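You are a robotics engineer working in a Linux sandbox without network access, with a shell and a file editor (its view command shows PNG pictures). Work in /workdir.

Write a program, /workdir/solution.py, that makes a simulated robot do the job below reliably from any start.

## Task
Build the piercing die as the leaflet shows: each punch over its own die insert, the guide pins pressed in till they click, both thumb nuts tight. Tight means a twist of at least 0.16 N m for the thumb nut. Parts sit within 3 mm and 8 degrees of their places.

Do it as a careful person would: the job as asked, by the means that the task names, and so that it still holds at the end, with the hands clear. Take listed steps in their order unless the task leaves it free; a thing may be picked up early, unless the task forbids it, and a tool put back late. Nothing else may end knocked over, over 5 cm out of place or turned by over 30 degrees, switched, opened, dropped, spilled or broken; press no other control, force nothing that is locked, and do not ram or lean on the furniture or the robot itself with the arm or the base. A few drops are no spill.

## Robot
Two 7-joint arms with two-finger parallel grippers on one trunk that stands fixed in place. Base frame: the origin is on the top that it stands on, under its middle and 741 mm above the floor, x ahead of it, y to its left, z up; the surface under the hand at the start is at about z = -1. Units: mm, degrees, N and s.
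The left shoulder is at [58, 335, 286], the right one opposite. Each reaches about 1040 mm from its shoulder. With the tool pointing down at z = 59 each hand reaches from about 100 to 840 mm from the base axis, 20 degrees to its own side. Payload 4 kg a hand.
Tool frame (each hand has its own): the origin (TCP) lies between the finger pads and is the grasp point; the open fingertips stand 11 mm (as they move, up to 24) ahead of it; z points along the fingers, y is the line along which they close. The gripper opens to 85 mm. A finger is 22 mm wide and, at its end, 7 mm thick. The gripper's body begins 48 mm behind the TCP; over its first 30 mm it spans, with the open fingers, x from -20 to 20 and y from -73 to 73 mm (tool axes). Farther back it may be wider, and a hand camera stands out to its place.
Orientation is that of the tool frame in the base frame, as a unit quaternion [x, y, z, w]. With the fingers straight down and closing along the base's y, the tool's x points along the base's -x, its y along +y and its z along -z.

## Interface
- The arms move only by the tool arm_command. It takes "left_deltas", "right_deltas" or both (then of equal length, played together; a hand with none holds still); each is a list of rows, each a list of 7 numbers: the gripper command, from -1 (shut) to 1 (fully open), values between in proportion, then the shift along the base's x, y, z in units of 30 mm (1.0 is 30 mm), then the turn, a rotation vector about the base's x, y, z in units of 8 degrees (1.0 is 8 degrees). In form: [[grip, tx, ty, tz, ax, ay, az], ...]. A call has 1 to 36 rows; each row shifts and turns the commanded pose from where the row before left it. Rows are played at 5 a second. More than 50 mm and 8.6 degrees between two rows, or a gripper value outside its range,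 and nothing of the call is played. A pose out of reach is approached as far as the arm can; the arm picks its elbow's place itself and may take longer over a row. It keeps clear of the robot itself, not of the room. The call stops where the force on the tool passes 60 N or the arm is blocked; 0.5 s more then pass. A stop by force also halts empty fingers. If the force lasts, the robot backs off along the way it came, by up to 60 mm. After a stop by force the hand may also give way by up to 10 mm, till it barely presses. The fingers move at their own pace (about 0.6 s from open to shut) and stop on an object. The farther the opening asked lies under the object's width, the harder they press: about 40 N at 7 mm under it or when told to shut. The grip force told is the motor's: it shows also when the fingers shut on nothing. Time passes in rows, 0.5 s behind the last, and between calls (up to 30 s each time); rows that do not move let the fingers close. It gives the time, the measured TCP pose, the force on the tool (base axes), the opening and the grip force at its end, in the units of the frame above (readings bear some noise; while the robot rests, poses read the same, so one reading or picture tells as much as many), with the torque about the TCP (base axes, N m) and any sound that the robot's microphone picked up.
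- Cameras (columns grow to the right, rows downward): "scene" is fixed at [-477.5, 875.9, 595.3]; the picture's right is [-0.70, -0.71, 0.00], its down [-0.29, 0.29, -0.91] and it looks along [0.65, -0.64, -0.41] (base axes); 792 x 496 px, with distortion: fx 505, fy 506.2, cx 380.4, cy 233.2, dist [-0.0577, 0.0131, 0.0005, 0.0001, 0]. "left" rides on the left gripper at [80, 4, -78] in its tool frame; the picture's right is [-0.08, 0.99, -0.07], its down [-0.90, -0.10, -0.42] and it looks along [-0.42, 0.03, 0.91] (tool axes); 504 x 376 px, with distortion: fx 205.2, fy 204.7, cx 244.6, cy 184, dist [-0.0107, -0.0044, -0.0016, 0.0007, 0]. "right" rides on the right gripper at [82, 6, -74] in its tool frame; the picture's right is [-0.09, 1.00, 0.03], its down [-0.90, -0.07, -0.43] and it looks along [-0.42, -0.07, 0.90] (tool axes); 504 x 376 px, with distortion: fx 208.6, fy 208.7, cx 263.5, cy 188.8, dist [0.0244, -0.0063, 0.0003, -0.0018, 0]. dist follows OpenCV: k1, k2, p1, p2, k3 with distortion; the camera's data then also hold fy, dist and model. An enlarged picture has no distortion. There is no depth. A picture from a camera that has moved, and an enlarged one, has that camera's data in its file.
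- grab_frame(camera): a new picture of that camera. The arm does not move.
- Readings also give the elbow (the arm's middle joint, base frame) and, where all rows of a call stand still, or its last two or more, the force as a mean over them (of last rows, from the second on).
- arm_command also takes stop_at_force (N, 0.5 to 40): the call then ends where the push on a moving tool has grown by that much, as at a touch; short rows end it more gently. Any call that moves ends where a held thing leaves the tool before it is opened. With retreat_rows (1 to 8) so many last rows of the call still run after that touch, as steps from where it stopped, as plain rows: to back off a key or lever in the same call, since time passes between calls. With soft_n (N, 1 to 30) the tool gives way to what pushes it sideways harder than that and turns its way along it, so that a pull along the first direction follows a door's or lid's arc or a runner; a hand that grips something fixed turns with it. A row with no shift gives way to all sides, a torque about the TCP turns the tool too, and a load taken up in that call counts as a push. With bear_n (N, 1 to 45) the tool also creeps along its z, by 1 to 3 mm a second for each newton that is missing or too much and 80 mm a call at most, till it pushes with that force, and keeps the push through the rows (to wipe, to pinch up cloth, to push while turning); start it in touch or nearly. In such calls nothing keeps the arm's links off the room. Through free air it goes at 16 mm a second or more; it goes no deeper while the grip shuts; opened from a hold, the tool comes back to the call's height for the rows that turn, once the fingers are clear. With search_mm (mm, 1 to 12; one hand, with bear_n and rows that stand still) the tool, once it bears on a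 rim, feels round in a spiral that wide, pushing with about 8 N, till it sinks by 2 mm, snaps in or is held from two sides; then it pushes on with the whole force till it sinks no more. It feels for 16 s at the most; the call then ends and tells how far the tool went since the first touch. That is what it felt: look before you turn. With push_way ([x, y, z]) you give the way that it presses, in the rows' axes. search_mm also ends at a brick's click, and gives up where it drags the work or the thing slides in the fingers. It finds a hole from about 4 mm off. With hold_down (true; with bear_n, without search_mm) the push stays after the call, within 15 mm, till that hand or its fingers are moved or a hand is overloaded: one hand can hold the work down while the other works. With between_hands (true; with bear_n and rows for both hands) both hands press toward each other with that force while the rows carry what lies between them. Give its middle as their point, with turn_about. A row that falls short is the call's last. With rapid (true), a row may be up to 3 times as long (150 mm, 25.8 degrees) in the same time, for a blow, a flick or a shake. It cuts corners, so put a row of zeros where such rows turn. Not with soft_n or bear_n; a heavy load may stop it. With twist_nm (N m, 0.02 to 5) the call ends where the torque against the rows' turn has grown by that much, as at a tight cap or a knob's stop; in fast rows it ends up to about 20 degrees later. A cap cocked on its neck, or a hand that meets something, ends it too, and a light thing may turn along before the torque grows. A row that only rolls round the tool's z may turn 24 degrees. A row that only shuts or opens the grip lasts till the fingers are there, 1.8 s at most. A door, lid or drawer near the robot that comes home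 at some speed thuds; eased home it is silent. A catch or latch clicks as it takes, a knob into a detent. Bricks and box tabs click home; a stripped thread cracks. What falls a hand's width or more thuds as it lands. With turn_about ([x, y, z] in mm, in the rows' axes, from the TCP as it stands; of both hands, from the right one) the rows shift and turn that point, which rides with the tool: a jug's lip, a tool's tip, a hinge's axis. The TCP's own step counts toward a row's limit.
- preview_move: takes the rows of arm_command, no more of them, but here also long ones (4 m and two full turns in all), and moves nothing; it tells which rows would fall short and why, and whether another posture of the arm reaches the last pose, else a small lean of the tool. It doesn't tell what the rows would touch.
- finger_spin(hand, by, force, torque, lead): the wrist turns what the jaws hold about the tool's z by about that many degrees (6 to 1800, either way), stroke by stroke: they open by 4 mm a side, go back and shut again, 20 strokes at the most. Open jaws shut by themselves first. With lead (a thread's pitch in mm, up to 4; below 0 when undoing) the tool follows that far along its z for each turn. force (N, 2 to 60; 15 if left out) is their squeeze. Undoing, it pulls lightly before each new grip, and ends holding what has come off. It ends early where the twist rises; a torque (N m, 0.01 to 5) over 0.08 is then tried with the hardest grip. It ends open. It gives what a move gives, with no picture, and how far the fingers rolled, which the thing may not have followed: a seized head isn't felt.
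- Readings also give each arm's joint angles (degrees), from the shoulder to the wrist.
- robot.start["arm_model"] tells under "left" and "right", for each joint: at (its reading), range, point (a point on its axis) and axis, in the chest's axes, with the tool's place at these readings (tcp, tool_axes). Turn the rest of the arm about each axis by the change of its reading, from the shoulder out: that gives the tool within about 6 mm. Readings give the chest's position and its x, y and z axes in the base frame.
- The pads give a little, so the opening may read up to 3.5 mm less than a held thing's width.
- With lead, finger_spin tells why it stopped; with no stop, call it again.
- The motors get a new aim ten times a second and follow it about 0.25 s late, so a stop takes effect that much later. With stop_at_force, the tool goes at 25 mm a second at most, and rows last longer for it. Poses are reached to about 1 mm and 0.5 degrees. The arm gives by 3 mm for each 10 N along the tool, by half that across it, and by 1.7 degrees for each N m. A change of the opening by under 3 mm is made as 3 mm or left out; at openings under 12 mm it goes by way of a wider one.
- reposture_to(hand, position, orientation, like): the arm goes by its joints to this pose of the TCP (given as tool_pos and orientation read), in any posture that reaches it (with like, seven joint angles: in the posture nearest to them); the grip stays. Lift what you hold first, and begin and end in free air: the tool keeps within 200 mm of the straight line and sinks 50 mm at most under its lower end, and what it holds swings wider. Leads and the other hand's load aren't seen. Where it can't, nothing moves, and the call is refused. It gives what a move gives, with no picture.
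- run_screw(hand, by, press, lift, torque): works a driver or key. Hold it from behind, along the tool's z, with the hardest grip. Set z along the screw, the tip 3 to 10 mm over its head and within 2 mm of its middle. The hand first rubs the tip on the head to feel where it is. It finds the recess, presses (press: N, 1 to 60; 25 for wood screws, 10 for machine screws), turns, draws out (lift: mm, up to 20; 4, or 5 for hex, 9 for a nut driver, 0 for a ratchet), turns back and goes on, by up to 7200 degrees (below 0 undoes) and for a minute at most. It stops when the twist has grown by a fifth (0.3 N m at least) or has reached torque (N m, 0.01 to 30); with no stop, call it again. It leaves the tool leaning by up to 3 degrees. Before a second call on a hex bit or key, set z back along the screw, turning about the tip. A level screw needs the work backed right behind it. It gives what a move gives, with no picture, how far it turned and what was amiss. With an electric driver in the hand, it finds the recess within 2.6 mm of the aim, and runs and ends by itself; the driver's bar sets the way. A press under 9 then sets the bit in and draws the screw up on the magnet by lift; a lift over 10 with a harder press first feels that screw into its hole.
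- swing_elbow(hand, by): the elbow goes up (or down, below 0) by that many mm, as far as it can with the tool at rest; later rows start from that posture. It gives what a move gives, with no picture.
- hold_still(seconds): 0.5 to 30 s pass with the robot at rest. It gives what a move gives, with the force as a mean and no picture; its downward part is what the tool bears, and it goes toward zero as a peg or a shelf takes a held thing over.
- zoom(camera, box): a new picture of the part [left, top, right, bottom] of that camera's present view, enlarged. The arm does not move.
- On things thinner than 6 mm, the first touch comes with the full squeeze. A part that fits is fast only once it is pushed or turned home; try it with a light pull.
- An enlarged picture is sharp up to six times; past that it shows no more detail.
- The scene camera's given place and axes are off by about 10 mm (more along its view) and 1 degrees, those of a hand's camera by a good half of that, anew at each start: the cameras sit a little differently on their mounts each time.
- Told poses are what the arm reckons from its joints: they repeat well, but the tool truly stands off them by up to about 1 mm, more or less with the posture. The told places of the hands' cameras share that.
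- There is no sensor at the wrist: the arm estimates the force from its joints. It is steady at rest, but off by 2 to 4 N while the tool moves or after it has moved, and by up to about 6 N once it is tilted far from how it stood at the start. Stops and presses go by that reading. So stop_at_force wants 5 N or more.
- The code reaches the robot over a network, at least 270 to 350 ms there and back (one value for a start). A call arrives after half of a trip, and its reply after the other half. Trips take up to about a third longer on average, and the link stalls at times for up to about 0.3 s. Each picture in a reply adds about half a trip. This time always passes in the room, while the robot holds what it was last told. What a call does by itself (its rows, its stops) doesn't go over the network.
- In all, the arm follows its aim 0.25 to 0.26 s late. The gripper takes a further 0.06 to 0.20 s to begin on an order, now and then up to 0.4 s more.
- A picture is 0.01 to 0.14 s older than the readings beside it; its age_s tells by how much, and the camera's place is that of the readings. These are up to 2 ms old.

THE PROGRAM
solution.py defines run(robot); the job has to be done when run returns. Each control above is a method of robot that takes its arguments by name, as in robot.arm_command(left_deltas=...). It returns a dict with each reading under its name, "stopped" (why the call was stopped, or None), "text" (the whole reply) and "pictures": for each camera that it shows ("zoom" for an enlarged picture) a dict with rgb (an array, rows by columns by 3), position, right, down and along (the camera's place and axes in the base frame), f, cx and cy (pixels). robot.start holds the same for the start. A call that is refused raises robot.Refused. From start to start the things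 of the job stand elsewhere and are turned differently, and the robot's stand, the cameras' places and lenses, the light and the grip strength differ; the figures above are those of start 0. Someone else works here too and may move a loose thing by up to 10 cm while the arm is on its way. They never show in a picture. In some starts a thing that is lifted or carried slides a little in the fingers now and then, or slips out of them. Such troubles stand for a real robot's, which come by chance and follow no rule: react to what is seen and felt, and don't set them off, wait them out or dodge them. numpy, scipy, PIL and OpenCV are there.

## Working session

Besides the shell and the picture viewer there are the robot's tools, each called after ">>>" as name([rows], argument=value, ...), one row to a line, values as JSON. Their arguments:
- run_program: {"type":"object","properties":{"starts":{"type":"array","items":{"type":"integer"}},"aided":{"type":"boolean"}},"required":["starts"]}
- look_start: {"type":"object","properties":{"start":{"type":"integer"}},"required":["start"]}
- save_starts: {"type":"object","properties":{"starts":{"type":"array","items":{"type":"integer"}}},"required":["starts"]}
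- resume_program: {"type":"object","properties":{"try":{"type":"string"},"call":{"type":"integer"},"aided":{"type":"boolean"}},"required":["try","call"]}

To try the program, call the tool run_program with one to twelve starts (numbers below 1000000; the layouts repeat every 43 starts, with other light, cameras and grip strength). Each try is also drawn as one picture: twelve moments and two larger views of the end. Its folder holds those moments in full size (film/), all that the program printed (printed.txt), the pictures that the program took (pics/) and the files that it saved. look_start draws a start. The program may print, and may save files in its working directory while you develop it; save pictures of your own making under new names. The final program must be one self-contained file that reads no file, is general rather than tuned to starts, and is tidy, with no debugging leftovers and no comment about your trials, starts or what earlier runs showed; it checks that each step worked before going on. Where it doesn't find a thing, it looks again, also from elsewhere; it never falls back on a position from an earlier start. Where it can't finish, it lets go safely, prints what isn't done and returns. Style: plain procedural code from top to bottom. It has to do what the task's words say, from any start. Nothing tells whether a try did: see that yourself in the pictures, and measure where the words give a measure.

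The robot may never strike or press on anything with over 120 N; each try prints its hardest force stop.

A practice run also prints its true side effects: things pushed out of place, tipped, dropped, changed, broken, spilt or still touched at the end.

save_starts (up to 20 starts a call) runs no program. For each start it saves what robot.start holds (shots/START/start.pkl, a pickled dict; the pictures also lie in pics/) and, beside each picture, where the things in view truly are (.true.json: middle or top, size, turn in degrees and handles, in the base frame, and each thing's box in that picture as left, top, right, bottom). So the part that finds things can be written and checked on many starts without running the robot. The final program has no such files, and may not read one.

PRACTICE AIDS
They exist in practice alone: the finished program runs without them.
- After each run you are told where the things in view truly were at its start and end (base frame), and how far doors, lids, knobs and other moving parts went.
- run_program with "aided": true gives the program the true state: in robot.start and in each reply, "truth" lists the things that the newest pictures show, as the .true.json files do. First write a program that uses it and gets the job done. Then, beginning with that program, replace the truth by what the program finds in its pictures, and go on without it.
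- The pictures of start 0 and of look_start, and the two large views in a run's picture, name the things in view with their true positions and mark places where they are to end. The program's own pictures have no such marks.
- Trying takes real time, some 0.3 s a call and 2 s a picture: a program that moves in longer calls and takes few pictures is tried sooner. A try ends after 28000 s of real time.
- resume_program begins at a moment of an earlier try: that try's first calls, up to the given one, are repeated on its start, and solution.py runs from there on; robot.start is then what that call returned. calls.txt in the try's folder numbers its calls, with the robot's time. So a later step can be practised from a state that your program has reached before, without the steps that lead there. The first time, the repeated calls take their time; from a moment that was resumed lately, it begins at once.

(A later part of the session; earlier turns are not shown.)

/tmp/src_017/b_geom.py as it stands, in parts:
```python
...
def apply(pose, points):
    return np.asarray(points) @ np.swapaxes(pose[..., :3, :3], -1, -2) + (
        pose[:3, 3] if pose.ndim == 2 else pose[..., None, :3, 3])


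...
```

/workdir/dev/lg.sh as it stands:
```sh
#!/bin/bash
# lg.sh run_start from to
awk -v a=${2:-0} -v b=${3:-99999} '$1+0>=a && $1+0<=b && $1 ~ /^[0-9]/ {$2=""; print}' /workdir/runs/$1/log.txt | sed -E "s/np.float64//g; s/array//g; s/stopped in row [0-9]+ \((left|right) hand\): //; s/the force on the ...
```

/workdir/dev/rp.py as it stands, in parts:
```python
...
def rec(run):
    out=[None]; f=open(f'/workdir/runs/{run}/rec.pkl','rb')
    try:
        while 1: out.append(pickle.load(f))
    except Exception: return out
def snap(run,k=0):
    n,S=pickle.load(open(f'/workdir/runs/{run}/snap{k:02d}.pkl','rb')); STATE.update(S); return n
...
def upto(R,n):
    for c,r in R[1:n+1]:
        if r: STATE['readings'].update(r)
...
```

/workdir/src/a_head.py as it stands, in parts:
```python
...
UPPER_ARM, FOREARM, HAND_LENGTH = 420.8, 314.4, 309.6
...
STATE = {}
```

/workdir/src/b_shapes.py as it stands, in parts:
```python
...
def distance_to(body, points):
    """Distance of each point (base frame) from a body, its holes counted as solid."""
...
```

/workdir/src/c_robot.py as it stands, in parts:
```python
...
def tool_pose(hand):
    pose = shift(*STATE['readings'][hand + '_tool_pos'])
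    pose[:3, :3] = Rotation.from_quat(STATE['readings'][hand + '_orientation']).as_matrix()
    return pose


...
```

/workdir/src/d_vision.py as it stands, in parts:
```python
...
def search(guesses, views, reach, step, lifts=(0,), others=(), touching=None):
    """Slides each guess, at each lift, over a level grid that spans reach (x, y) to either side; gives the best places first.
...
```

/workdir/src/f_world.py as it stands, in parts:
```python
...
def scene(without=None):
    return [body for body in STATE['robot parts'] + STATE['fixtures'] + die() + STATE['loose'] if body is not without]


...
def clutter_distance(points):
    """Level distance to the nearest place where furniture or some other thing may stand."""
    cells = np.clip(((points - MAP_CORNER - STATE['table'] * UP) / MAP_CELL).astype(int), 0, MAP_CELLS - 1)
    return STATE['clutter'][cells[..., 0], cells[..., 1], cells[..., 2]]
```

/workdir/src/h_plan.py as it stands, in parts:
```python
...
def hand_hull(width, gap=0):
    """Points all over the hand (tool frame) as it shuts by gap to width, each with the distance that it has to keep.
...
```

```bash
cd /workdir; dev/lg.sh 022_start13 854 1135 | grep -v "> put_down\|< put_down\|< set_aside\|check_grip\|find_parts\|locate_shoe\|> seek\|< seek" | cut -c1-165
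```

```text
854 seen_in_place (backing plate (0 0 75.3) 89) 0.6 -> <backing plate [0.1 -0.1 75.3 t0.7 h-0.0] m0.84/581> TRUE [ 1. -0. 1.] t0
854 < fit_part -> True cpu1
854 > do_step (thumb nut (-78 0 87) 89)
854 > set_aside <thumb nut [161.5 -497.9 10.3 h0.7] m0.76/550> fn
854 access_to_spot <thumb nut [161.5 -497.9 10.3 h0.7] m0.76/550> fn inf -> fn cpu12
858 recheck (v858) -> True <thumb nut [161.7 -498.2 12.6 t0.3 h1.6] m0.91/163>
860 . arm {saf8} [165.2 -505.9 33.4] F [1.8 -1.0 -1.6] w 41.6
861 recheck (v858 v861) -> True <thumb nut [161.8 -498.5 12.9 t0.4 h-61.8] m0.89/337>
864 < pick_up -> <plan right c5.8 w29 gap12 grip[0.8 -0.0 23.2 t155.0 h0.0] target[220.0 0.0 0.5 h30.0]> cpu2
871 . arm {saf6} [228.1 5.5 22.8] F [1.9 -1.1 0.1] w 28.3 TOUCH
872 . arm {saf6} [228.2 5.5 22.8] F [1.9 -1.1 -0.1] w 28.3 TOUCH
874 > fit_part <thumb nut [219.5 0.4 1.5 t0.3 h30.0] m0.92/118> (thumb nut (-78 0 87) 89) fn
880 recheck (v880) -> True <thumb nut [219.8 0.8 -0.0 h26.5] m0.84/166>
882 . arm {saf8} [219.4 0.8 19.9] F [-0.6 0.9 0.4] w 40.8
883 recheck (v880 v883) -> True <thumb nut [219.8 1.0 0.0 h-73.6] m0.83/330>
886 < pick_up -> <plan left c3.4 w29 gap12 grip[0.0 -0.0 19.4 t180.0 h-0.0] target[398.8 -164.5 102.6 h57.3]> cpu1
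891 shoe v891 True <shoe [329.5 -200.1 14.6 h-153.0] m0.68/705>
894 shoe v894 True <shoe [329.2 -200.0 14.6 h-153.1] m0.68/654>
895 > screw_on left (thumb nut (-78 0 87) 89)
896 . arm {saf6} [398.3 -165.4 132.8] F [-0.1 -1.3 1.1] w 28.3 TOUCH
897 . arm {saf6} [398.3 -165.4 132.8] F [0.0 -1.6 1.2] w 28.3 TOUCH
898 . fin {'by': 1800 'torque': 0.25} [398.8 -164.3 128.6] F [-1.3 1.0 2.0] w 43.9 fingers rolled: 1020.0 strokes: 6
899 . fin {'by': 1800 'torque': 0.25} [398.9 -164.4 125.7] F [-0.3 -0.3 0.3] w 43.9 fingers rolled: 900.0 strokes: 6
900 . fin {'by': 1800 'torque': 0.25} [398.4 -164.0 124.2] F [0.7 -0.8 0.2] w 43.7 fingers rolled: 219.0 strokes: 4 stopped: the twist at the wrist rose to the torqu
900 spin left 1800 5 -> (the twist at the wrist rose to the torque asked for 2139.0)
901 . fin {'by': 90 'torque': 0.4} [398.7 -164.3 123.9] F [-0.4 -0.4 -0.5] w 44.7 fingers rolled: 31.0 strokes: 2 stopped: the twist at the wrist rose to the torque 
901 spin left 90 2 -> (the twist at the wrist rose to the torque asked for 31.0)
902 shoe v902 True <shoe [329.1 -199.8 14.9 h-153.0] m0.66/686>
903 seen_in_place (thumb nut (-78 0 87) 89) 10 -> <thumb nut [-78.1 -0.0 87.9 t0.7 h1.5] m0.88/162> TRUE
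903 < screw_on -> True
905 < fit_part -> True cpu3
905 > do_step (thumb nut (78 0 87) 89)
905 > set_aside <thumb nut [174.0 -565.1 10.3 h0.5] m0.79/516> fn
905 access_to_spot <thumb nut [174.0 -565.1 10.3 h0.5] m0.79/516> fn inf -> fn cpu15
910 recheck (v910) -> True <thumb nut [174.1 -564.7 12.8 t0.5 h-1.9] m0.88/163>
912 . arm {saf8} [175.8 -568.3 32.9] F [2.7 -0.5 -0.5] w 40.8
913 recheck (v910 v913) -> True <thumb nut [174.1 -564.7 12.8 t0.4 h-58.5] m0.90/325>
916 < pick_up -> <plan right c4.3 w29 gap12 grip[0.4 -0.0 21.3 t168.0 h-0.0] target[220.0 0.0 0.5 h45.0]> cpu2
917 . arm {} [176.6 -568.5 173.5] F [1.4 -2.5 -2.9] w 0.0 heard: thud the held thing left the tool
917 travel right [223.0 3.0 62.8 t168.3 h45.0] -> False
945 > set_aside <thumb nut [114.6 -594.7 0.0 h-0.1] m0.58/274> fn
945 access_to_spot <thumb nut [114.6 -594.7 0.0 h-0.1] m0.58/274> fn inf -> fn cpu14
949 recheck (v949) -> True <thumb nut [114.8 -593.9 0.0 h-4.9] m0.89/162>
951 . arm {saf8} [117.6 -597.3 20.9] F [1.9 -0.8 -0.8] w 41.6
952 recheck (v949 v952) -> True <thumb nut [114.8 -593.8 0.1 h-44.9] m0.88/325>
955 < pick_up -> <plan right c5.0 w29 gap12 grip[0.4 -0.0 21.3 t168.0 h-0.0] target[220.0 0.0 0.5 h45.0]> cpu2
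957 . rep {} [242.5 -11.4 172.1] F [2.4 0.0 -0.2] w 0.0 heard: thud stopped (right hand): the held thing left the tool
957 travel right [223.2 3.2 63.4 t168.0 h45.0] -> False
985 > fit_part <thumb nut [261.4 -48.4 -0.0 h1.0] m0.56/562> (thumb nut (78 0 87) 89) fn
989 recheck (v989) -> True <thumb nut [260.9 -49.1 0.0 t180.0 h1.8] m0.81/270>
989 < pick_up -> None
989 < fit_part -> False
989 > set_aside <thumb nut [260.9 -49.1 0.0 t180.0 h1.8] m0.81/270> fn
989 access_to_spot <thumb nut [260.9 -49.1 0.0 t180.0 h1.8] m0.81/270> fn inf -> fn cpu61
995 recheck (v995) -> True <thumb nut [260.9 -49.2 0.0 t180.0 h-4.7] m0.78/267>
1000 recheck (v1000) -> True <thumb nut [261.1 -48.2 -0.0 t180.0 h-4.8] m0.79/270>
1002 . arm {saf8} [260.9 -48.8 18.9] F [0.1 0.4 2.0] w 41.6
1003 recheck (v1000 v1003) -> True <thumb nut [261.1 -48.1 0.0 t180.0 h118.6] m0.79/532>
1006 < pick_up -> <plan left c11.1 w29 gap12 grip[-0.0 -0.0 19.4 h180.0] target[340.0 0.0 0.5 t180.0 h-120.0]> cpu4
1013 . arm {saf6} [340.3 0.2 18.8] F [-0.2 -0.2 4.2] w 29.6
1015 > set_aside <thumb nut [339.9 -0.1 0.1 t179.7 h-120.2] m0.81/213> fn
1015 access_to_spot <thumb nut [339.9 -0.1 0.1 t179.7 h-120.2] m0.81/213> fn inf -> fn cpu60
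1021 recheck (v1021) -> True <thumb nut [339.9 0.1 0.0 t180.0 h-116.5] m0.83/270>
1023 . arm {saf8} [340.3 0.3 19.6] F [1.5 0.7 -0.9] w 41.6
1024 recheck (v1021 v1024) -> True <thumb nut [339.8 0.1 0.1 t180.0 h-126.5] m0.82/535>
1027 < pick_up -> <plan right c11.1 w29 gap12 grip[-0.0 -0.0 19.4 h180.0] target[340.0 0.0 0.5 t180.0 h120.0]> cpu4
1034 . arm {saf6} [340.2 -1.0 19.7] F [0.3 -2.2 3.2] w 28.3
1036 > set_aside <thumb nut [340.0 -0.7 0.1 t179.9 h119.9] m0.79/208> fn
1036 access_to_spot <thumb nut [340.0 -0.7 0.1 t179.9 h119.9] m0.79/208> fn inf -> fn cpu59
1042 recheck (v1042) -> True <thumb nut [340.3 -1.7 0.0 t180.0 h124.1] m0.79/268>
1048 recheck (v1048) -> True <thumb nut [340.2 -0.7 0.0 t180.0 h127.4] m0.83/270>
1050 . arm {saf8} [339.9 -1.0 18.7] F [1.4 -0.1 -0.8] w 40.8
1051 recheck (v1048 v1051) -> True <thumb nut [340.2 -0.6 0.1 t180.0 h120.8] m0.81/535>
1054 < pick_up -> <plan right c11.7 w29 gap12 grip[-0.0 -0.0 19.4 h180.0] target[340.0 0.0 0.5 t180.0 h120.0]> cpu4
1059 . arm {saf6} [340.0 -0.3 18.9] F [2.0 -0.4 1.1] w 29.1 TOUCH
1060 . arm {saf6} [340.0 -0.3 18.9] F [1.6 -0.8 3.2] w 29.1
1062 > set_aside <thumb nut [340.0 0.2 0.0 t179.9 h119.9] m0.76/211> fn
1062 access_to_spot <thumb nut [340.0 0.2 0.0 t179.9 h119.9] m0.76/211> fn inf -> fn cpu60
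1068 recheck (v1068) -> True <thumb nut [339.8 -0.2 -0.0 t180.0 h120.1] m0.78/270>
1074 recheck (v1074) -> True <thumb nut [339.9 -0.0 0.0 t180.0 h113.4] m0.84/268>
1080 recheck (v1080) -> True <thumb nut [339.9 -0.5 -0.0 t180.0 h113.4] m0.77/267>
1082 . arm {saf8} [339.6 -0.8 19.1] F [-1.1 -0.2 0.2] w 41.6
1083 recheck (v1080 v1083) -> True <thumb nut [339.8 -0.2 0.0 t180.0 h133.4] m0.78/535>
1086 . arm {} [339.1 0.4 61.9] F [-0.3 0.3 -0.4] w 0.0 the held thing left the tool
1088 < pick_up -> None cpu5
1113 > fit_part <thumb nut [340.0 1.9 -0.0 h0.3] m0.57/559> (thumb nut (78 0 87) 89) fn
1117 recheck (v1117) -> True <thumb nut [339.1 2.0 0.0 t180.0 h-0.1] m0.79/270>
1117 < pick_up -> None
1117 < fit_part -> False
1117 > set_aside <thumb nut [339.1 2.0 0.0 t180.0 h-0.1] m0.79/270> fn
1117 access_to_spot <thumb nut [339.1 2.0 0.0 t180.0 h-0.1] m0.79/270> fn inf -> fn cpu58
1119 recheck (v1119) -> True <thumb nut [339.0 2.0 0.0 t180.0 h3.3] m0.81/270>
1121 . arm {saf8} [339.0 1.8 18.8] F [1.9 0.3 -0.2] w 41.1
1122 recheck (v1119 v1122) -> True <thumb nut [339.0 1.8 0.1 t180.0 h-133.4] m0.81/535>
1125 < pick_up -> <plan right c10.6 w29 gap12 grip[-0.0 -0.0 19.4 h180.0] target[340.0 0.0 0.5 t180.0 h-135.0]> cpu3
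1130 . arm {saf6} [340.1 -0.2 19.1] F [0.8 0.0 -0.4] w 29.1 TOUCH
1131 . arm {saf6} [340.1 -0.2 19.1] F [0.3 -0.4 1.7] w 29.1
1133 > set_aside <thumb nut [339.8 -0.4 0.1 t179.7 h-135.0] m0.70/211> fn
1133 access_to_spot <thumb nut [339.8 -0.4 0.1 t179.7 h-135.0] m0.70/211> fn inf -> fn cpu58
```

```bash
cd /workdir; cat dev/rp.py; cat dev/t11.py; cat src/i_move.py | sed -n 1,110p
```

```text
exec(open('/workdir/dev/lib.py').read())
def rec(run):
    out=[None]; f=open(f'/workdir/runs/{run}/rec.pkl','rb')
    try:
        while 1: out.append(pickle.load(f))
    except Exception: return out
def snap(run,k=0):
    n,S=pickle.load(open(f'/workdir/runs/{run}/snap{k:02d}.pkl','rb')); STATE.update(S); return n
def dec(r): return dict(r,pictures={c:dict(p,rgb=cv2.imdecode(p['rgb'],1)) for c,p in r['pictures'].items()})
def upto(R,n):
    for c,r in R[1:n+1]:
        if r: STATE['readings'].update(r)
def view(R,n,fingers=False):
    upto(R,n); p=dec(R[n][1])['pictures']['zoom']; h=min(HANDS,key=lambda h:np.linalg.norm(tool_pose(h)[:3,3]-p['position']))
    return make_view(h,p,opening(h),fingers)
class Replay:
    class Refused(Exception): pass
    def __init__(s,R,n,end=10**9): s.R=R; s.n=n; s.end=end
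    def __getattr__(s,name):
        def f(**a):
            s.n+=1
            if s.n>=len(s.R) or s.n>s.end or s.R[s.n][0]!=name: raise StopIteration((s.n,name))
            if s.R[s.n][1] is None: raise s.Refused()
            return dec(s.R[s.n][1])
        return f
def scans(R,a=30,b=146):
    ns=[n for n in range(a,b) if R[n][0]=='zoom' and R[n-1][0]!='zoom' and all(n+i<len(R) and R[n+i][0]=='zoom' for i in range(7))]
    return [dict(stitch([view(R,n+i) for i in range(7)]),n=n) for n in ns]
def fresh():
    STATE.setdefault('doubted',[]); STATE['failed']={h:[] for h in HANDS}
    if STATE['clutter'].ndim==2: STATE['clutter']=np.full(MAP_CELLS,np.inf)
def clutter_pic():
    im=np.zeros((*MAP_CELLS[:2],3),np.uint8); im[:]=40
    for k in range(6): im[STATE['clutter'][...,k]==0]=[(0,0,200),(0,140,200),(0,170,0),(200,200,0),(230,120,0),(230,0,0)][k]
    for b in scene():
        for p in ((apply(b['pose'],skin(b['kind']))[:,:2]-MAP_CORNER[:2])/5).astype(int):
            if 0<=p[0]<220 and 0<=p[1]<420: im[p[0],p[1]]=255
    return np.ascontiguousarray(im[::-1,::-1])
"""planning-level simulation of odd orientations"""
from t10 import *
def setup(s,k):
    STATE.update(pickle.load(open(f'world{s}.pkl','rb'))); STATE['readings']={}; STATE['failed']={h:[] for h in HANDS}
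    for h in HANDS: settool(h,neutral(h,60*SIDE[h]))
    for step in STEPS[:k]:
        P=[p for p in STATE['loose'] if p['kind']==step[0]]
        if P: forget(P[0])
        STATE['built'].append(dict(kind=step[0],pose=shift(*step[1])))
def sim(part,step):
    out=[]; t=time.time(); kind=step[0]
    for i in range(5):
        seat=access_to_seat(part,step); p=plan_move(kind,access_here(part),seat); g=None
        if not p or p['cost']>27: g=access_to_spot(part,seat,p['cost']-2 if p else np.inf)
        if g:
            q=plan_move(kind,access_here(part),g); part['pose']=q['target']; d=gap_under(part); part['pose']=shift(z=-d)@part['pose']
            out.append('via t%d +%.0f %s'%(round(angle_between(q['target'][:3,2],UP)),d,desc(q)))
        elif p: out.append(desc(p)); break
        else:
            h,tool,way=plan_shove(part); out.append('SHOVE %s'%way)
            if not h: break
            part['pose']=shift(*0.8*way)@part['pose']
    return ' > '.join(out)+' %.0fs'%(time.time()-t)
if __name__=='__main__':
  s=int(sys.argv[1])
  for k in [int(a) for a in sys.argv[2:]] or (0,1,2,3,5,8,11,12,13,14,17):
    step=STEPS[k]
    for tilt in (90,180):
        setup(s,k); part=[p for p in STATE['loose'] if p['kind']==step[0]][0]
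        R=resting(step[0],free_spots(part)[1],(tilt,),coarse=True)
        if R: part['pose']=nudged(R[0]['pose'],np.r_[0,0,0,0,0,np.random.uniform(0,360)]); print(step[0],tilt,sim(part,step),flush=True)


# ---------------------------------------------------------------- getting about and looking

def is_at(hand, pose):
    return np.abs(step_between(tool_pose(hand), pose)).max() < 3


def holding(hand):
    return bool(STATE['held']) and abs(opening(hand) - STATE['held']['width']) < 5


def has_reached(hand, goal):
    """Tells whether the tool is at the goal, after one gentle try if it is nearly there; a failure is remembered."""
    if not is_at(hand, goal) and np.abs(step_between(tool_pose(hand), goal)).max() < 12:
        STATE['aim'][hand] = tool_pose(hand)
        follow(hand, [goal], stride=2, stop_at_force=8)
    if not is_at(hand, goal):
        STATE['failed'][hand].append(goal)
    return is_at(hand, goal)


def travel(hand, goal):
    """Takes the tool through free air to the goal, unless it loses its load; the other arm first gets out of the way."""
    if STATE['busy'] not in (hand, None):
        park()
    STATE['busy'], loaded, route = hand, holding(hand), []
    if np.abs(step_between(tool_pose(hand), goal) * (1, 1, 0, 1, 1, 1)).max() > 8:
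        route = plan_route(hand, goal)
    for k, pose in enumerate(route + [goal]):
        if is_at(hand, pose):
            continue
        if not 0 < k < len(route):
            follow(hand, [pose], stride=30)
        elif not reposture(hand, pose):
            follow(hand, swing(hand, tool_pose(hand), joint_angles(hand), pose)[1:])
        if holding(hand) != loaded:
            return False
        if (k or not route) and not has_reached(hand, pose):
            STATE['failed'][hand] += [goal] * (pose is not goal)
            return False
    return True


def park():
    hand = STATE['busy']
    if hand and not any(travel(hand, neutral(hand, 60 * SIDE[hand])) for _ in range(3)):
        raise RuntimeError(f'the {hand} arm could not get out of the way')
    STATE['busy'] = None


def zoomed(hand, box, fingers=False):
    return make_view(hand, call('zoom', camera=hand, box=box)['pictures']['zoom'], opening(hand), fingers)


def look(hand, points, margin, fingers=False):
    """An enlarged view that holds the points and a margin (mm) around them."""
    camera = STATE['cameras'][hand]
    points = np.reshape(points, (-1, 1, 3)) + margin * np.vstack([np.eye(3), -np.eye(3)])
    pixels = np.clip(project(dict(camera, pose=tool_pose(hand) @ camera['mount']), points.reshape(-1, 3)), 0, (504, 376))
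    half = np.maximum(np.ptp(pixels, axis=0) / 2, (42, 32))
    middle = np.clip((pixels.min(0) + pixels.max(0)) / 2, half, (504, 376) - half)
    return zoomed(hand, np.round(np.r_[middle - half, middle + half]).astype(int).tolist(), fingers)


def look_at(hand, body, margin):
    return look(hand, apply(body['pose'], skin(body['kind'])), margin)


def scan(x, y, height=400, hands=HANDS):
    """Views of the table (one, or none if no hand gets there) from about over a point."""
    options, headings, obstacles = [], np.arange(-90, 91, 15), boxed(scene())
    for hand, ahead, tilt, z in product(hands, (0, 60, -60, 120), (0, 12), {height, 400}):
        tools = shift(x + ahead, y, STATE['table'] + z) @ turn(z=headings) @ pointing((0, 0, 0), 0, tilt) @ shift(-80, 0, 78)
        costs = (strain(hand, tools) + reluctance(hand, tools) / 2 + np.abs(headings) / 90 + abs(ahead) / 40 + z / 40
                 - tilt / 20 + 2 * (y * SIDE[hand] < 0))
        options += [(cost, hand, tool) for cost, tool in zip(costs, tools) if np.isfinite(cost)]
    for _, hand, tool in sorted(options, key=lambda option: option[0]):
        if crowding(tool[None], hand_hull(85), obstacles, 30)[0] < 1:
            return [stitch([zoomed(hand, box) for box in SCAN_BOXES])] if travel(hand, tool) else []
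    return []


# ---------------------------------------------------------------- getting to know the workplace

def heading_of(pose):
    return np.degrees(np.arctan2(pose[1, 0], pose[0, 0]))


def find_fixture(kind, views, centre, reach, yaws, lifts=(0,), lean=0):
    """The best fit of a large thing, looked for around a centre."""
    views = sorted(views, key=lambda view: abs(place_of(view)[1] - centre[1]))[:6]
    guesses = [dict(kind=kind, pose=shift(*centre) @ turn(z=yaw) @ turn(y=-lean)) for yaw in yaws]
    slack = (30, 30, 5, 1, 5, 20) if lean else (30, 30, 5, 0.01, 0.01, 20)
    fits = [fit(guess, views, (8, 6, 4, 3, 2, 1.5), slack=slack) for guess in search(guesses, views, reach, 6, lifts)[:3]]
    return max(fits, key=lambda body: body['match'] * body['length'])


def find_shoe(hand):
    """Finds the shoe roughly, with a camera that is not calibrated yet, and the leaflet behind it."""
    views, best = [], dict(match=0)
    for x, y in product((350, 250), (150, -100, 330, -250)):
        for view in scan(x, y, hands=[hand]):
            views.append(view)
            shoe = find_fixture('shoe', [view], (310, y, 20), (150, 200), range(0, 360, 5), (-18, 0, 18))
            best = max(best, dict(shoe, match=shoe['match'] * min(1, shoe['length'] / 1100)), key=lambda b: b['match'])
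        if best['match'] > 0.55 and len(views) > 1:
            STATE.update(shoe=best, table=place_of(best)[2] - 22)
            STATE['fixtures'] = find_leaflet(views)
            return
```

```bash
cd /workdir; cat > /tmp/sl.py <<'E'
import glob,re,collections
P=collections.Counter();S=collections.Counter()
for f in sorted(glob.glob('runs/0[12]*/log.txt')):
    k=None;n=0;ev=[]
    for l in open(f):
        m=re.search(r'> pick_up <([a-z ]+) \[',l)
        if m:k=m.group(1)
        if '< pick_up -> <plan' in l:P[k]+=1;n+=1
        if 'held thing left' in l:S[k]+=1;ev.append('%s#%d t%s'%(k,n,l.split()[1]))
    if n>10:print(f.split('/')[1],n,ev)
print({k:(S[k],P[k]) for k in P})
E
python /tmp/sl.py
```

```text
012_start12 25 []
017_start12 19 []
017_start15 22 ['small insert#1 t273.0', 'small insert#2 t341.7', 'collar#18 t1515.9']
017_start18 15 ['square insert#2 t337.0', 'square punch#14 t1111.8']
017_start7 21 ['square punch#15 t1089.1']
018_start0 19 ['small insert#0 t245.7', 'guide pin#6 t881.1']
018_start1 23 []
018_start18 29 ['guide pin#4 t467.5', 'spring#14 t1175.7', 'large punch#19 t1393.8', 'thumb nut#23 t1643.9']
018_start3 22 ['guide pin#4 t607.2']
018_start7 17 ['guide pin#4 t420.2']
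018_start9 24 ['guide pin#4 t484.1', 'thumb nut#23 t1612.2']
021_start0 23 []
021_start2 21 []
021_start4 14 ['small punch#14 t1058.8']
021_start5 22 ['spacer#7 t692.1', 'small punch#13 t956.6', 'collar#17 t1104.2']
021_start6 23 ['spacer#8 t878.3']
021_start7 22 ['holder plate#13 t1002.7']
022_start10 25 ['spacer#8 t788.2', 'thumb nut#21 t1444.5', 'thumb nut#23 t1797.3']
022_start13 32 ['backing plate#20 t1565.0', 'thumb nut#24 t1967.5', 'thumb nut#25 t2039.2', 'thumb nut#28 t2452.4']
022_start16 20 []
022_start2 22 []
022_start4 21 []
022_start8 25 ['guide pin#4 t491.7', 'square punch#14 t1129.1']
{'small insert': (3, 34), 'square insert': (2, 33), 'large insert': (1, 31), 'guide pin': (7, 109), 'spacer': (3, 48), 'stripper plate': (0, 23), 'spring': (1, 45), 'holder plate': (1, 36), 'small punch': (2, 24), 'square punch': (3, 25), 'large punch': (1, 24), 'collar': (2, 43), 'backing plate': (1, 20), 'thumb nut': (8, 69)}
```

```bash
cd /workdir/dev; cat > /tmp/a.py <<'E'
exec(open('/workdir/dev/rp.py').read())
R=rec('022_start10'); snap('022_start10',17)
for n in (819,820,821,822,823,824,829,830,894,895):
    c,r=R[n]
    if r: print(n,c,np.round(r['left_tool_pos']),r['left_joint angles'],r['left_elbow'],'R',np.round(r['right_tool_pos']),r['right_elbow'])
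upto(R,822); T=tool_pose('left'); print(T, T@(0,0,-HAND_LENGTH,1))
E
python /tmp/a.py
```

```text
819 arm_command [235. 633. 330.] [-54.2, 5.5, 6.9, 96.5, -0.9, 77.8, 1.5] [80.0, 367.1, 705.1] R [ 379. -120.  259.] [143.2, -285.0, 695.9]
820 reposture_to [235. 633. 330.] [-54.2, 5.5, 6.9, 96.5, -0.9, 77.8, 1.5] [80.0, 367.1, 705.1] R [ 235. -633.  329.] [79.0, -367.9, 704.0]
821 reposture_to [ 391. -110.  258.] [26.1, 49.5, -0.6, 68.3, -52.4, 93.7, 124.9] [350.1, 193.9, 559.1] R [ 235. -633.  330.] [79.0, -367.9, 704.0]
822 arm_command [ 391. -109.   82.] [26.1, 64.8, -0.3, 71.7, -53.0, 82.5, 139.9] [403.9, 167.0, 465.0] R [ 235. -633.  330.] [79.0, -367.9, 704.0]
823 arm_command [ 391. -111.   74.] [26.2, 65.6, -0.5, 71.4, -53.0, 82.0, 140.3] [405.9, 166.1, 459.1] R [ 235. -633.  330.] [79.0, -367.9, 704.0]
824 arm_command [ 391. -111.   74.] [26.2, 65.6, -0.5, 71.4, -53.0, 82.0, 140.3] [406.0, 166.1, 459.9] R [ 235. -633.  330.] [79.0, -367.9, 704.0]
829 arm_command [ 380. -119.   78.] [54.1, 45.9, -0.6, 81.6, 0.7, 52.6, 4.9] [242.1, 87.9, 579.0] R [ 235. -633.  330.] [79.0, -367.9, 704.0]Traceback (most recent call last):
  File "/tmp/a.py", line 5, in <module>
    if r: print(n,c,np.round(r['left_tool_pos']),r['left_joint angles'],r['left_elbow'],'R',np.round(r['right_tool_pos']),r['right_elbow'])
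                             ~^^^^^^^^^^^^^^^^^
KeyError: 'left_tool_pos'
```

```bash
cd /workdir/dev; cat > /tmp/a.py <<'E'
exec(open('/workdir/dev/rp.py').read())
R=rec('022_start10'); snap('022_start10',17)
for n in (821,822,823,894,895,896):
    upto(R,n); T=tool_pose('left'); W=(T@(0,0,-HAND_LENGTH,1))[:3]; E=np.array(STATE['readings']['left_elbow'])
    P=np.linspace(W,E,5)
    print(n,R[n][0],T[:3,3],W,[(b['kind'],distance_to(b,P).round()) for b in scene() if distance_to(b,P).min()<130],clutter_distance(P))
    h=hand_hull(30); print('  hull',[(b['kind'],distance_to(b,apply(T,h[:,:3])).min().round()) for b in STATE['fixtures'][2:]])
for b in STATE['fixtures']: print(b['kind'],b['pose'][:3,3],b['pose'][:3,0].round(2),b.get('match'))
E
python /tmp/a.py; cat ../src/f_world.py; sed -n 110,200p ../src/i_move.py | grep -n -A22 "def find_leaflet"
```

```text
821 reposture_to [ 391.3 -110.1  257.9] [595.37  63.26 413.31] [] [inf inf inf inf inf]
  hull [('leaflet', np.float64(96.0)), ('leaflet foot', np.float64(251.0))]
822 arm_command [ 391.1 -108.9   82.4] [595.21  64.64 237.56] [('leaflet', array([ 21.,  88., 156., 226., 298.]))] [inf inf inf inf inf]
  hull [('leaflet', np.float64(0.0)), ('leaflet foot', np.float64(88.0))]
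823 arm_command [ 390.7 -110.7   74.3] [594.81  62.84 229.46] [('leaflet', array([ 17.,  84., 152., 221., 292.]))] [inf inf inf inf inf]
  hull [('leaflet', np.float64(0.0)), ('leaflet foot', np.float64(82.0))]
894 reposture_to [ 391.8 -108.7  257.7] [609.04  51.58 409.26] [] [inf inf inf inf inf]
  hull [('leaflet', np.float64(92.0)), ('leaflet foot', np.float64(249.0))]
895 arm_command [ 392.7 -107.9   72.4] [610.35  53.03 222.66] [('leaflet', array([  1.,  68., 135., 204., 274.]))] [181.45    inf    inf    inf    inf]
  hull [('leaflet', np.float64(0.0)), ('leaflet foot', np.float64(77.0))]
896 arm_command [ 392.6 -107.9   72.7] [609.39  53.05 224.2 ] [('leaflet', array([  3.,  69., 136., 205., 274.]))] [183.52    inf    inf    inf    inf]
  hull [('leaflet', np.float64(0.0)), ('leaflet foot', np.float64(78.0))]
parts board [284.01 546.99  11.2 ] [0.99 0.1  0.  ] 0.7812658315192578
plate board [ 347.03 -128.43    9.03] [ 0.99  0.1  -0.  ] 0.5497858503528281
leaflet [466.28 224.75   4.85] [0.5  0.05 0.86] 0.9123663613141402
leaflet foot [466.28 224.75  -2.1 ] [0.99 0.1  0.  ] None


# ---------------------------------------------------------------- what stands where

def place_of(body):
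    return body['pose'][:3, 3]


def moved(pose, body):
    return dict(body, pose=pose @ body['pose'])


def near(bodies, point, distance):
    return [body for body in bodies if distance_to(body, point) < distance]


def die():
    """The shoe, once it is found, and the parts built onto it."""
    shoe = STATE['shoe']
    return [shoe] + [moved(shoe['pose'], part) for part in STATE['built']] if shoe else []


def is_over_shoe(body):
    return np.isfinite(first_hit(STATE['shoe'], place_of(body) + 150 * UP, -UP))


def scene(without=None):
    return [body for body in STATE['robot parts'] + STATE['fixtures'] + die() + STATE['loose'] if body is not without]


def forget(part):
    STATE['loose'] = [other for other in STATE['loose'] if other is not part]


def doubt(part):
    """Forgets a part, so that it is looked for anew and needs better evidence to be found at the same place."""
    forget(part)
    STATE['doubted'].append(part)
    STATE['leads'].insert(0, place_of(part))


def floor_at(points):
    """Height of the nearest surface under each point that a part can rest on."""
    drop = points[..., 2] - STATE['table']
    for body in STATE['fixtures'] + die():
        drop = np.minimum(drop, first_hit(body, points, -UP))
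    return points[..., 2] - drop


def is_overhung(tools):
    """Whether the post's foot, which juts out over the table, is in the way up from the tool pose(s)."""
    return distance_to(STATE['robot parts'][0], tools[..., :3, 3] * (1, 1, 0) + 94 * UP) < 45


def over(tools, height):
    """The tool pose(s) raised by a height: straight up, but at first along the fingers where they are overhung."""
    back = min(height, HOVER) * is_overhung(tools) / tools[..., 2, 2]
    return shift(back * tools[..., 0, 2], back * tools[..., 1, 2], height) @ tools


def gap_under(body):
    """How far a body is over the floor: its lowest points count, unless they hang over an edge."""
    points = apply(body['pose'], skin(body['kind']))
    lowest = points[points[:, 2] < points[:, 2].min() + 2]
    gap = (lowest[:, 2] - floor_at(lowest + 5 * UP)).min()
    return gap if gap < 5 else max(0, (points[:, 2] - floor_at(points + 5 * UP)).min())


def clutter_distance(points):
    """Level distance to the nearest place where furniture or some other thing may stand."""
    cells = np.clip(((points - MAP_CORNER - STATE['table'] * UP) / MAP_CELL).astype(int), 0, MAP_CELLS - 1)
    return STATE['clutter'][cells[..., 0], cells[..., 1], cells[..., 2]]
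5:def find_leaflet(views):
6-    centre = (520, place_of(STATE['shoe'])[1], STATE['table'] + 7)
7-    leaflet = find_fixture('leaflet', views, centre, (110, 180), np.arange(-20, 21, 2.5), lean=60)
8-    foot = shift(*place_of(leaflet)[:2], STATE['table']) @ turn(z=heading_of(leaflet['pose']))
9-    return [leaflet, dict(kind='leaflet foot', pose=foot)]
10-
11-
12-def calibration_poses(hand):
13-    """Five poses from which the shoe is seen, turned against each other as far as is comfortable."""
14-    tools = np.array([pointing(place_of(STATE['shoe']), heading, tilt) @ shift(-20, 0, -180)
15-                      for heading in range(0, 360, 15) for tilt in (-15, 0, 15, 28)])
16-    costs = strain(hand, tools) + crowding(tools, hand_hull(85), boxed(scene()), 50)
17-    chosen = [costs.argmin()]
18-    while len(chosen) < 5:
19-        differences = (tools[:, None] - tools[chosen])[..., :3, :3] * (1, 1, 3)
20-        chosen.append((3 * np.linalg.norm(differences, axis=(2, 3)).min(1) - costs).argmax())
21-    return sorted(tools[chosen], key=lambda tool: joints_for(hand, tool)[6])
22-
23-
24-def calibrate(hand):
25-    """Finds how the hand's camera really sits, from views of the shoe and of the finger pads."""
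26-    shoe, views, fits = STATE['shoe'], [], []
27-    for tool in calibration_poses(hand):
```

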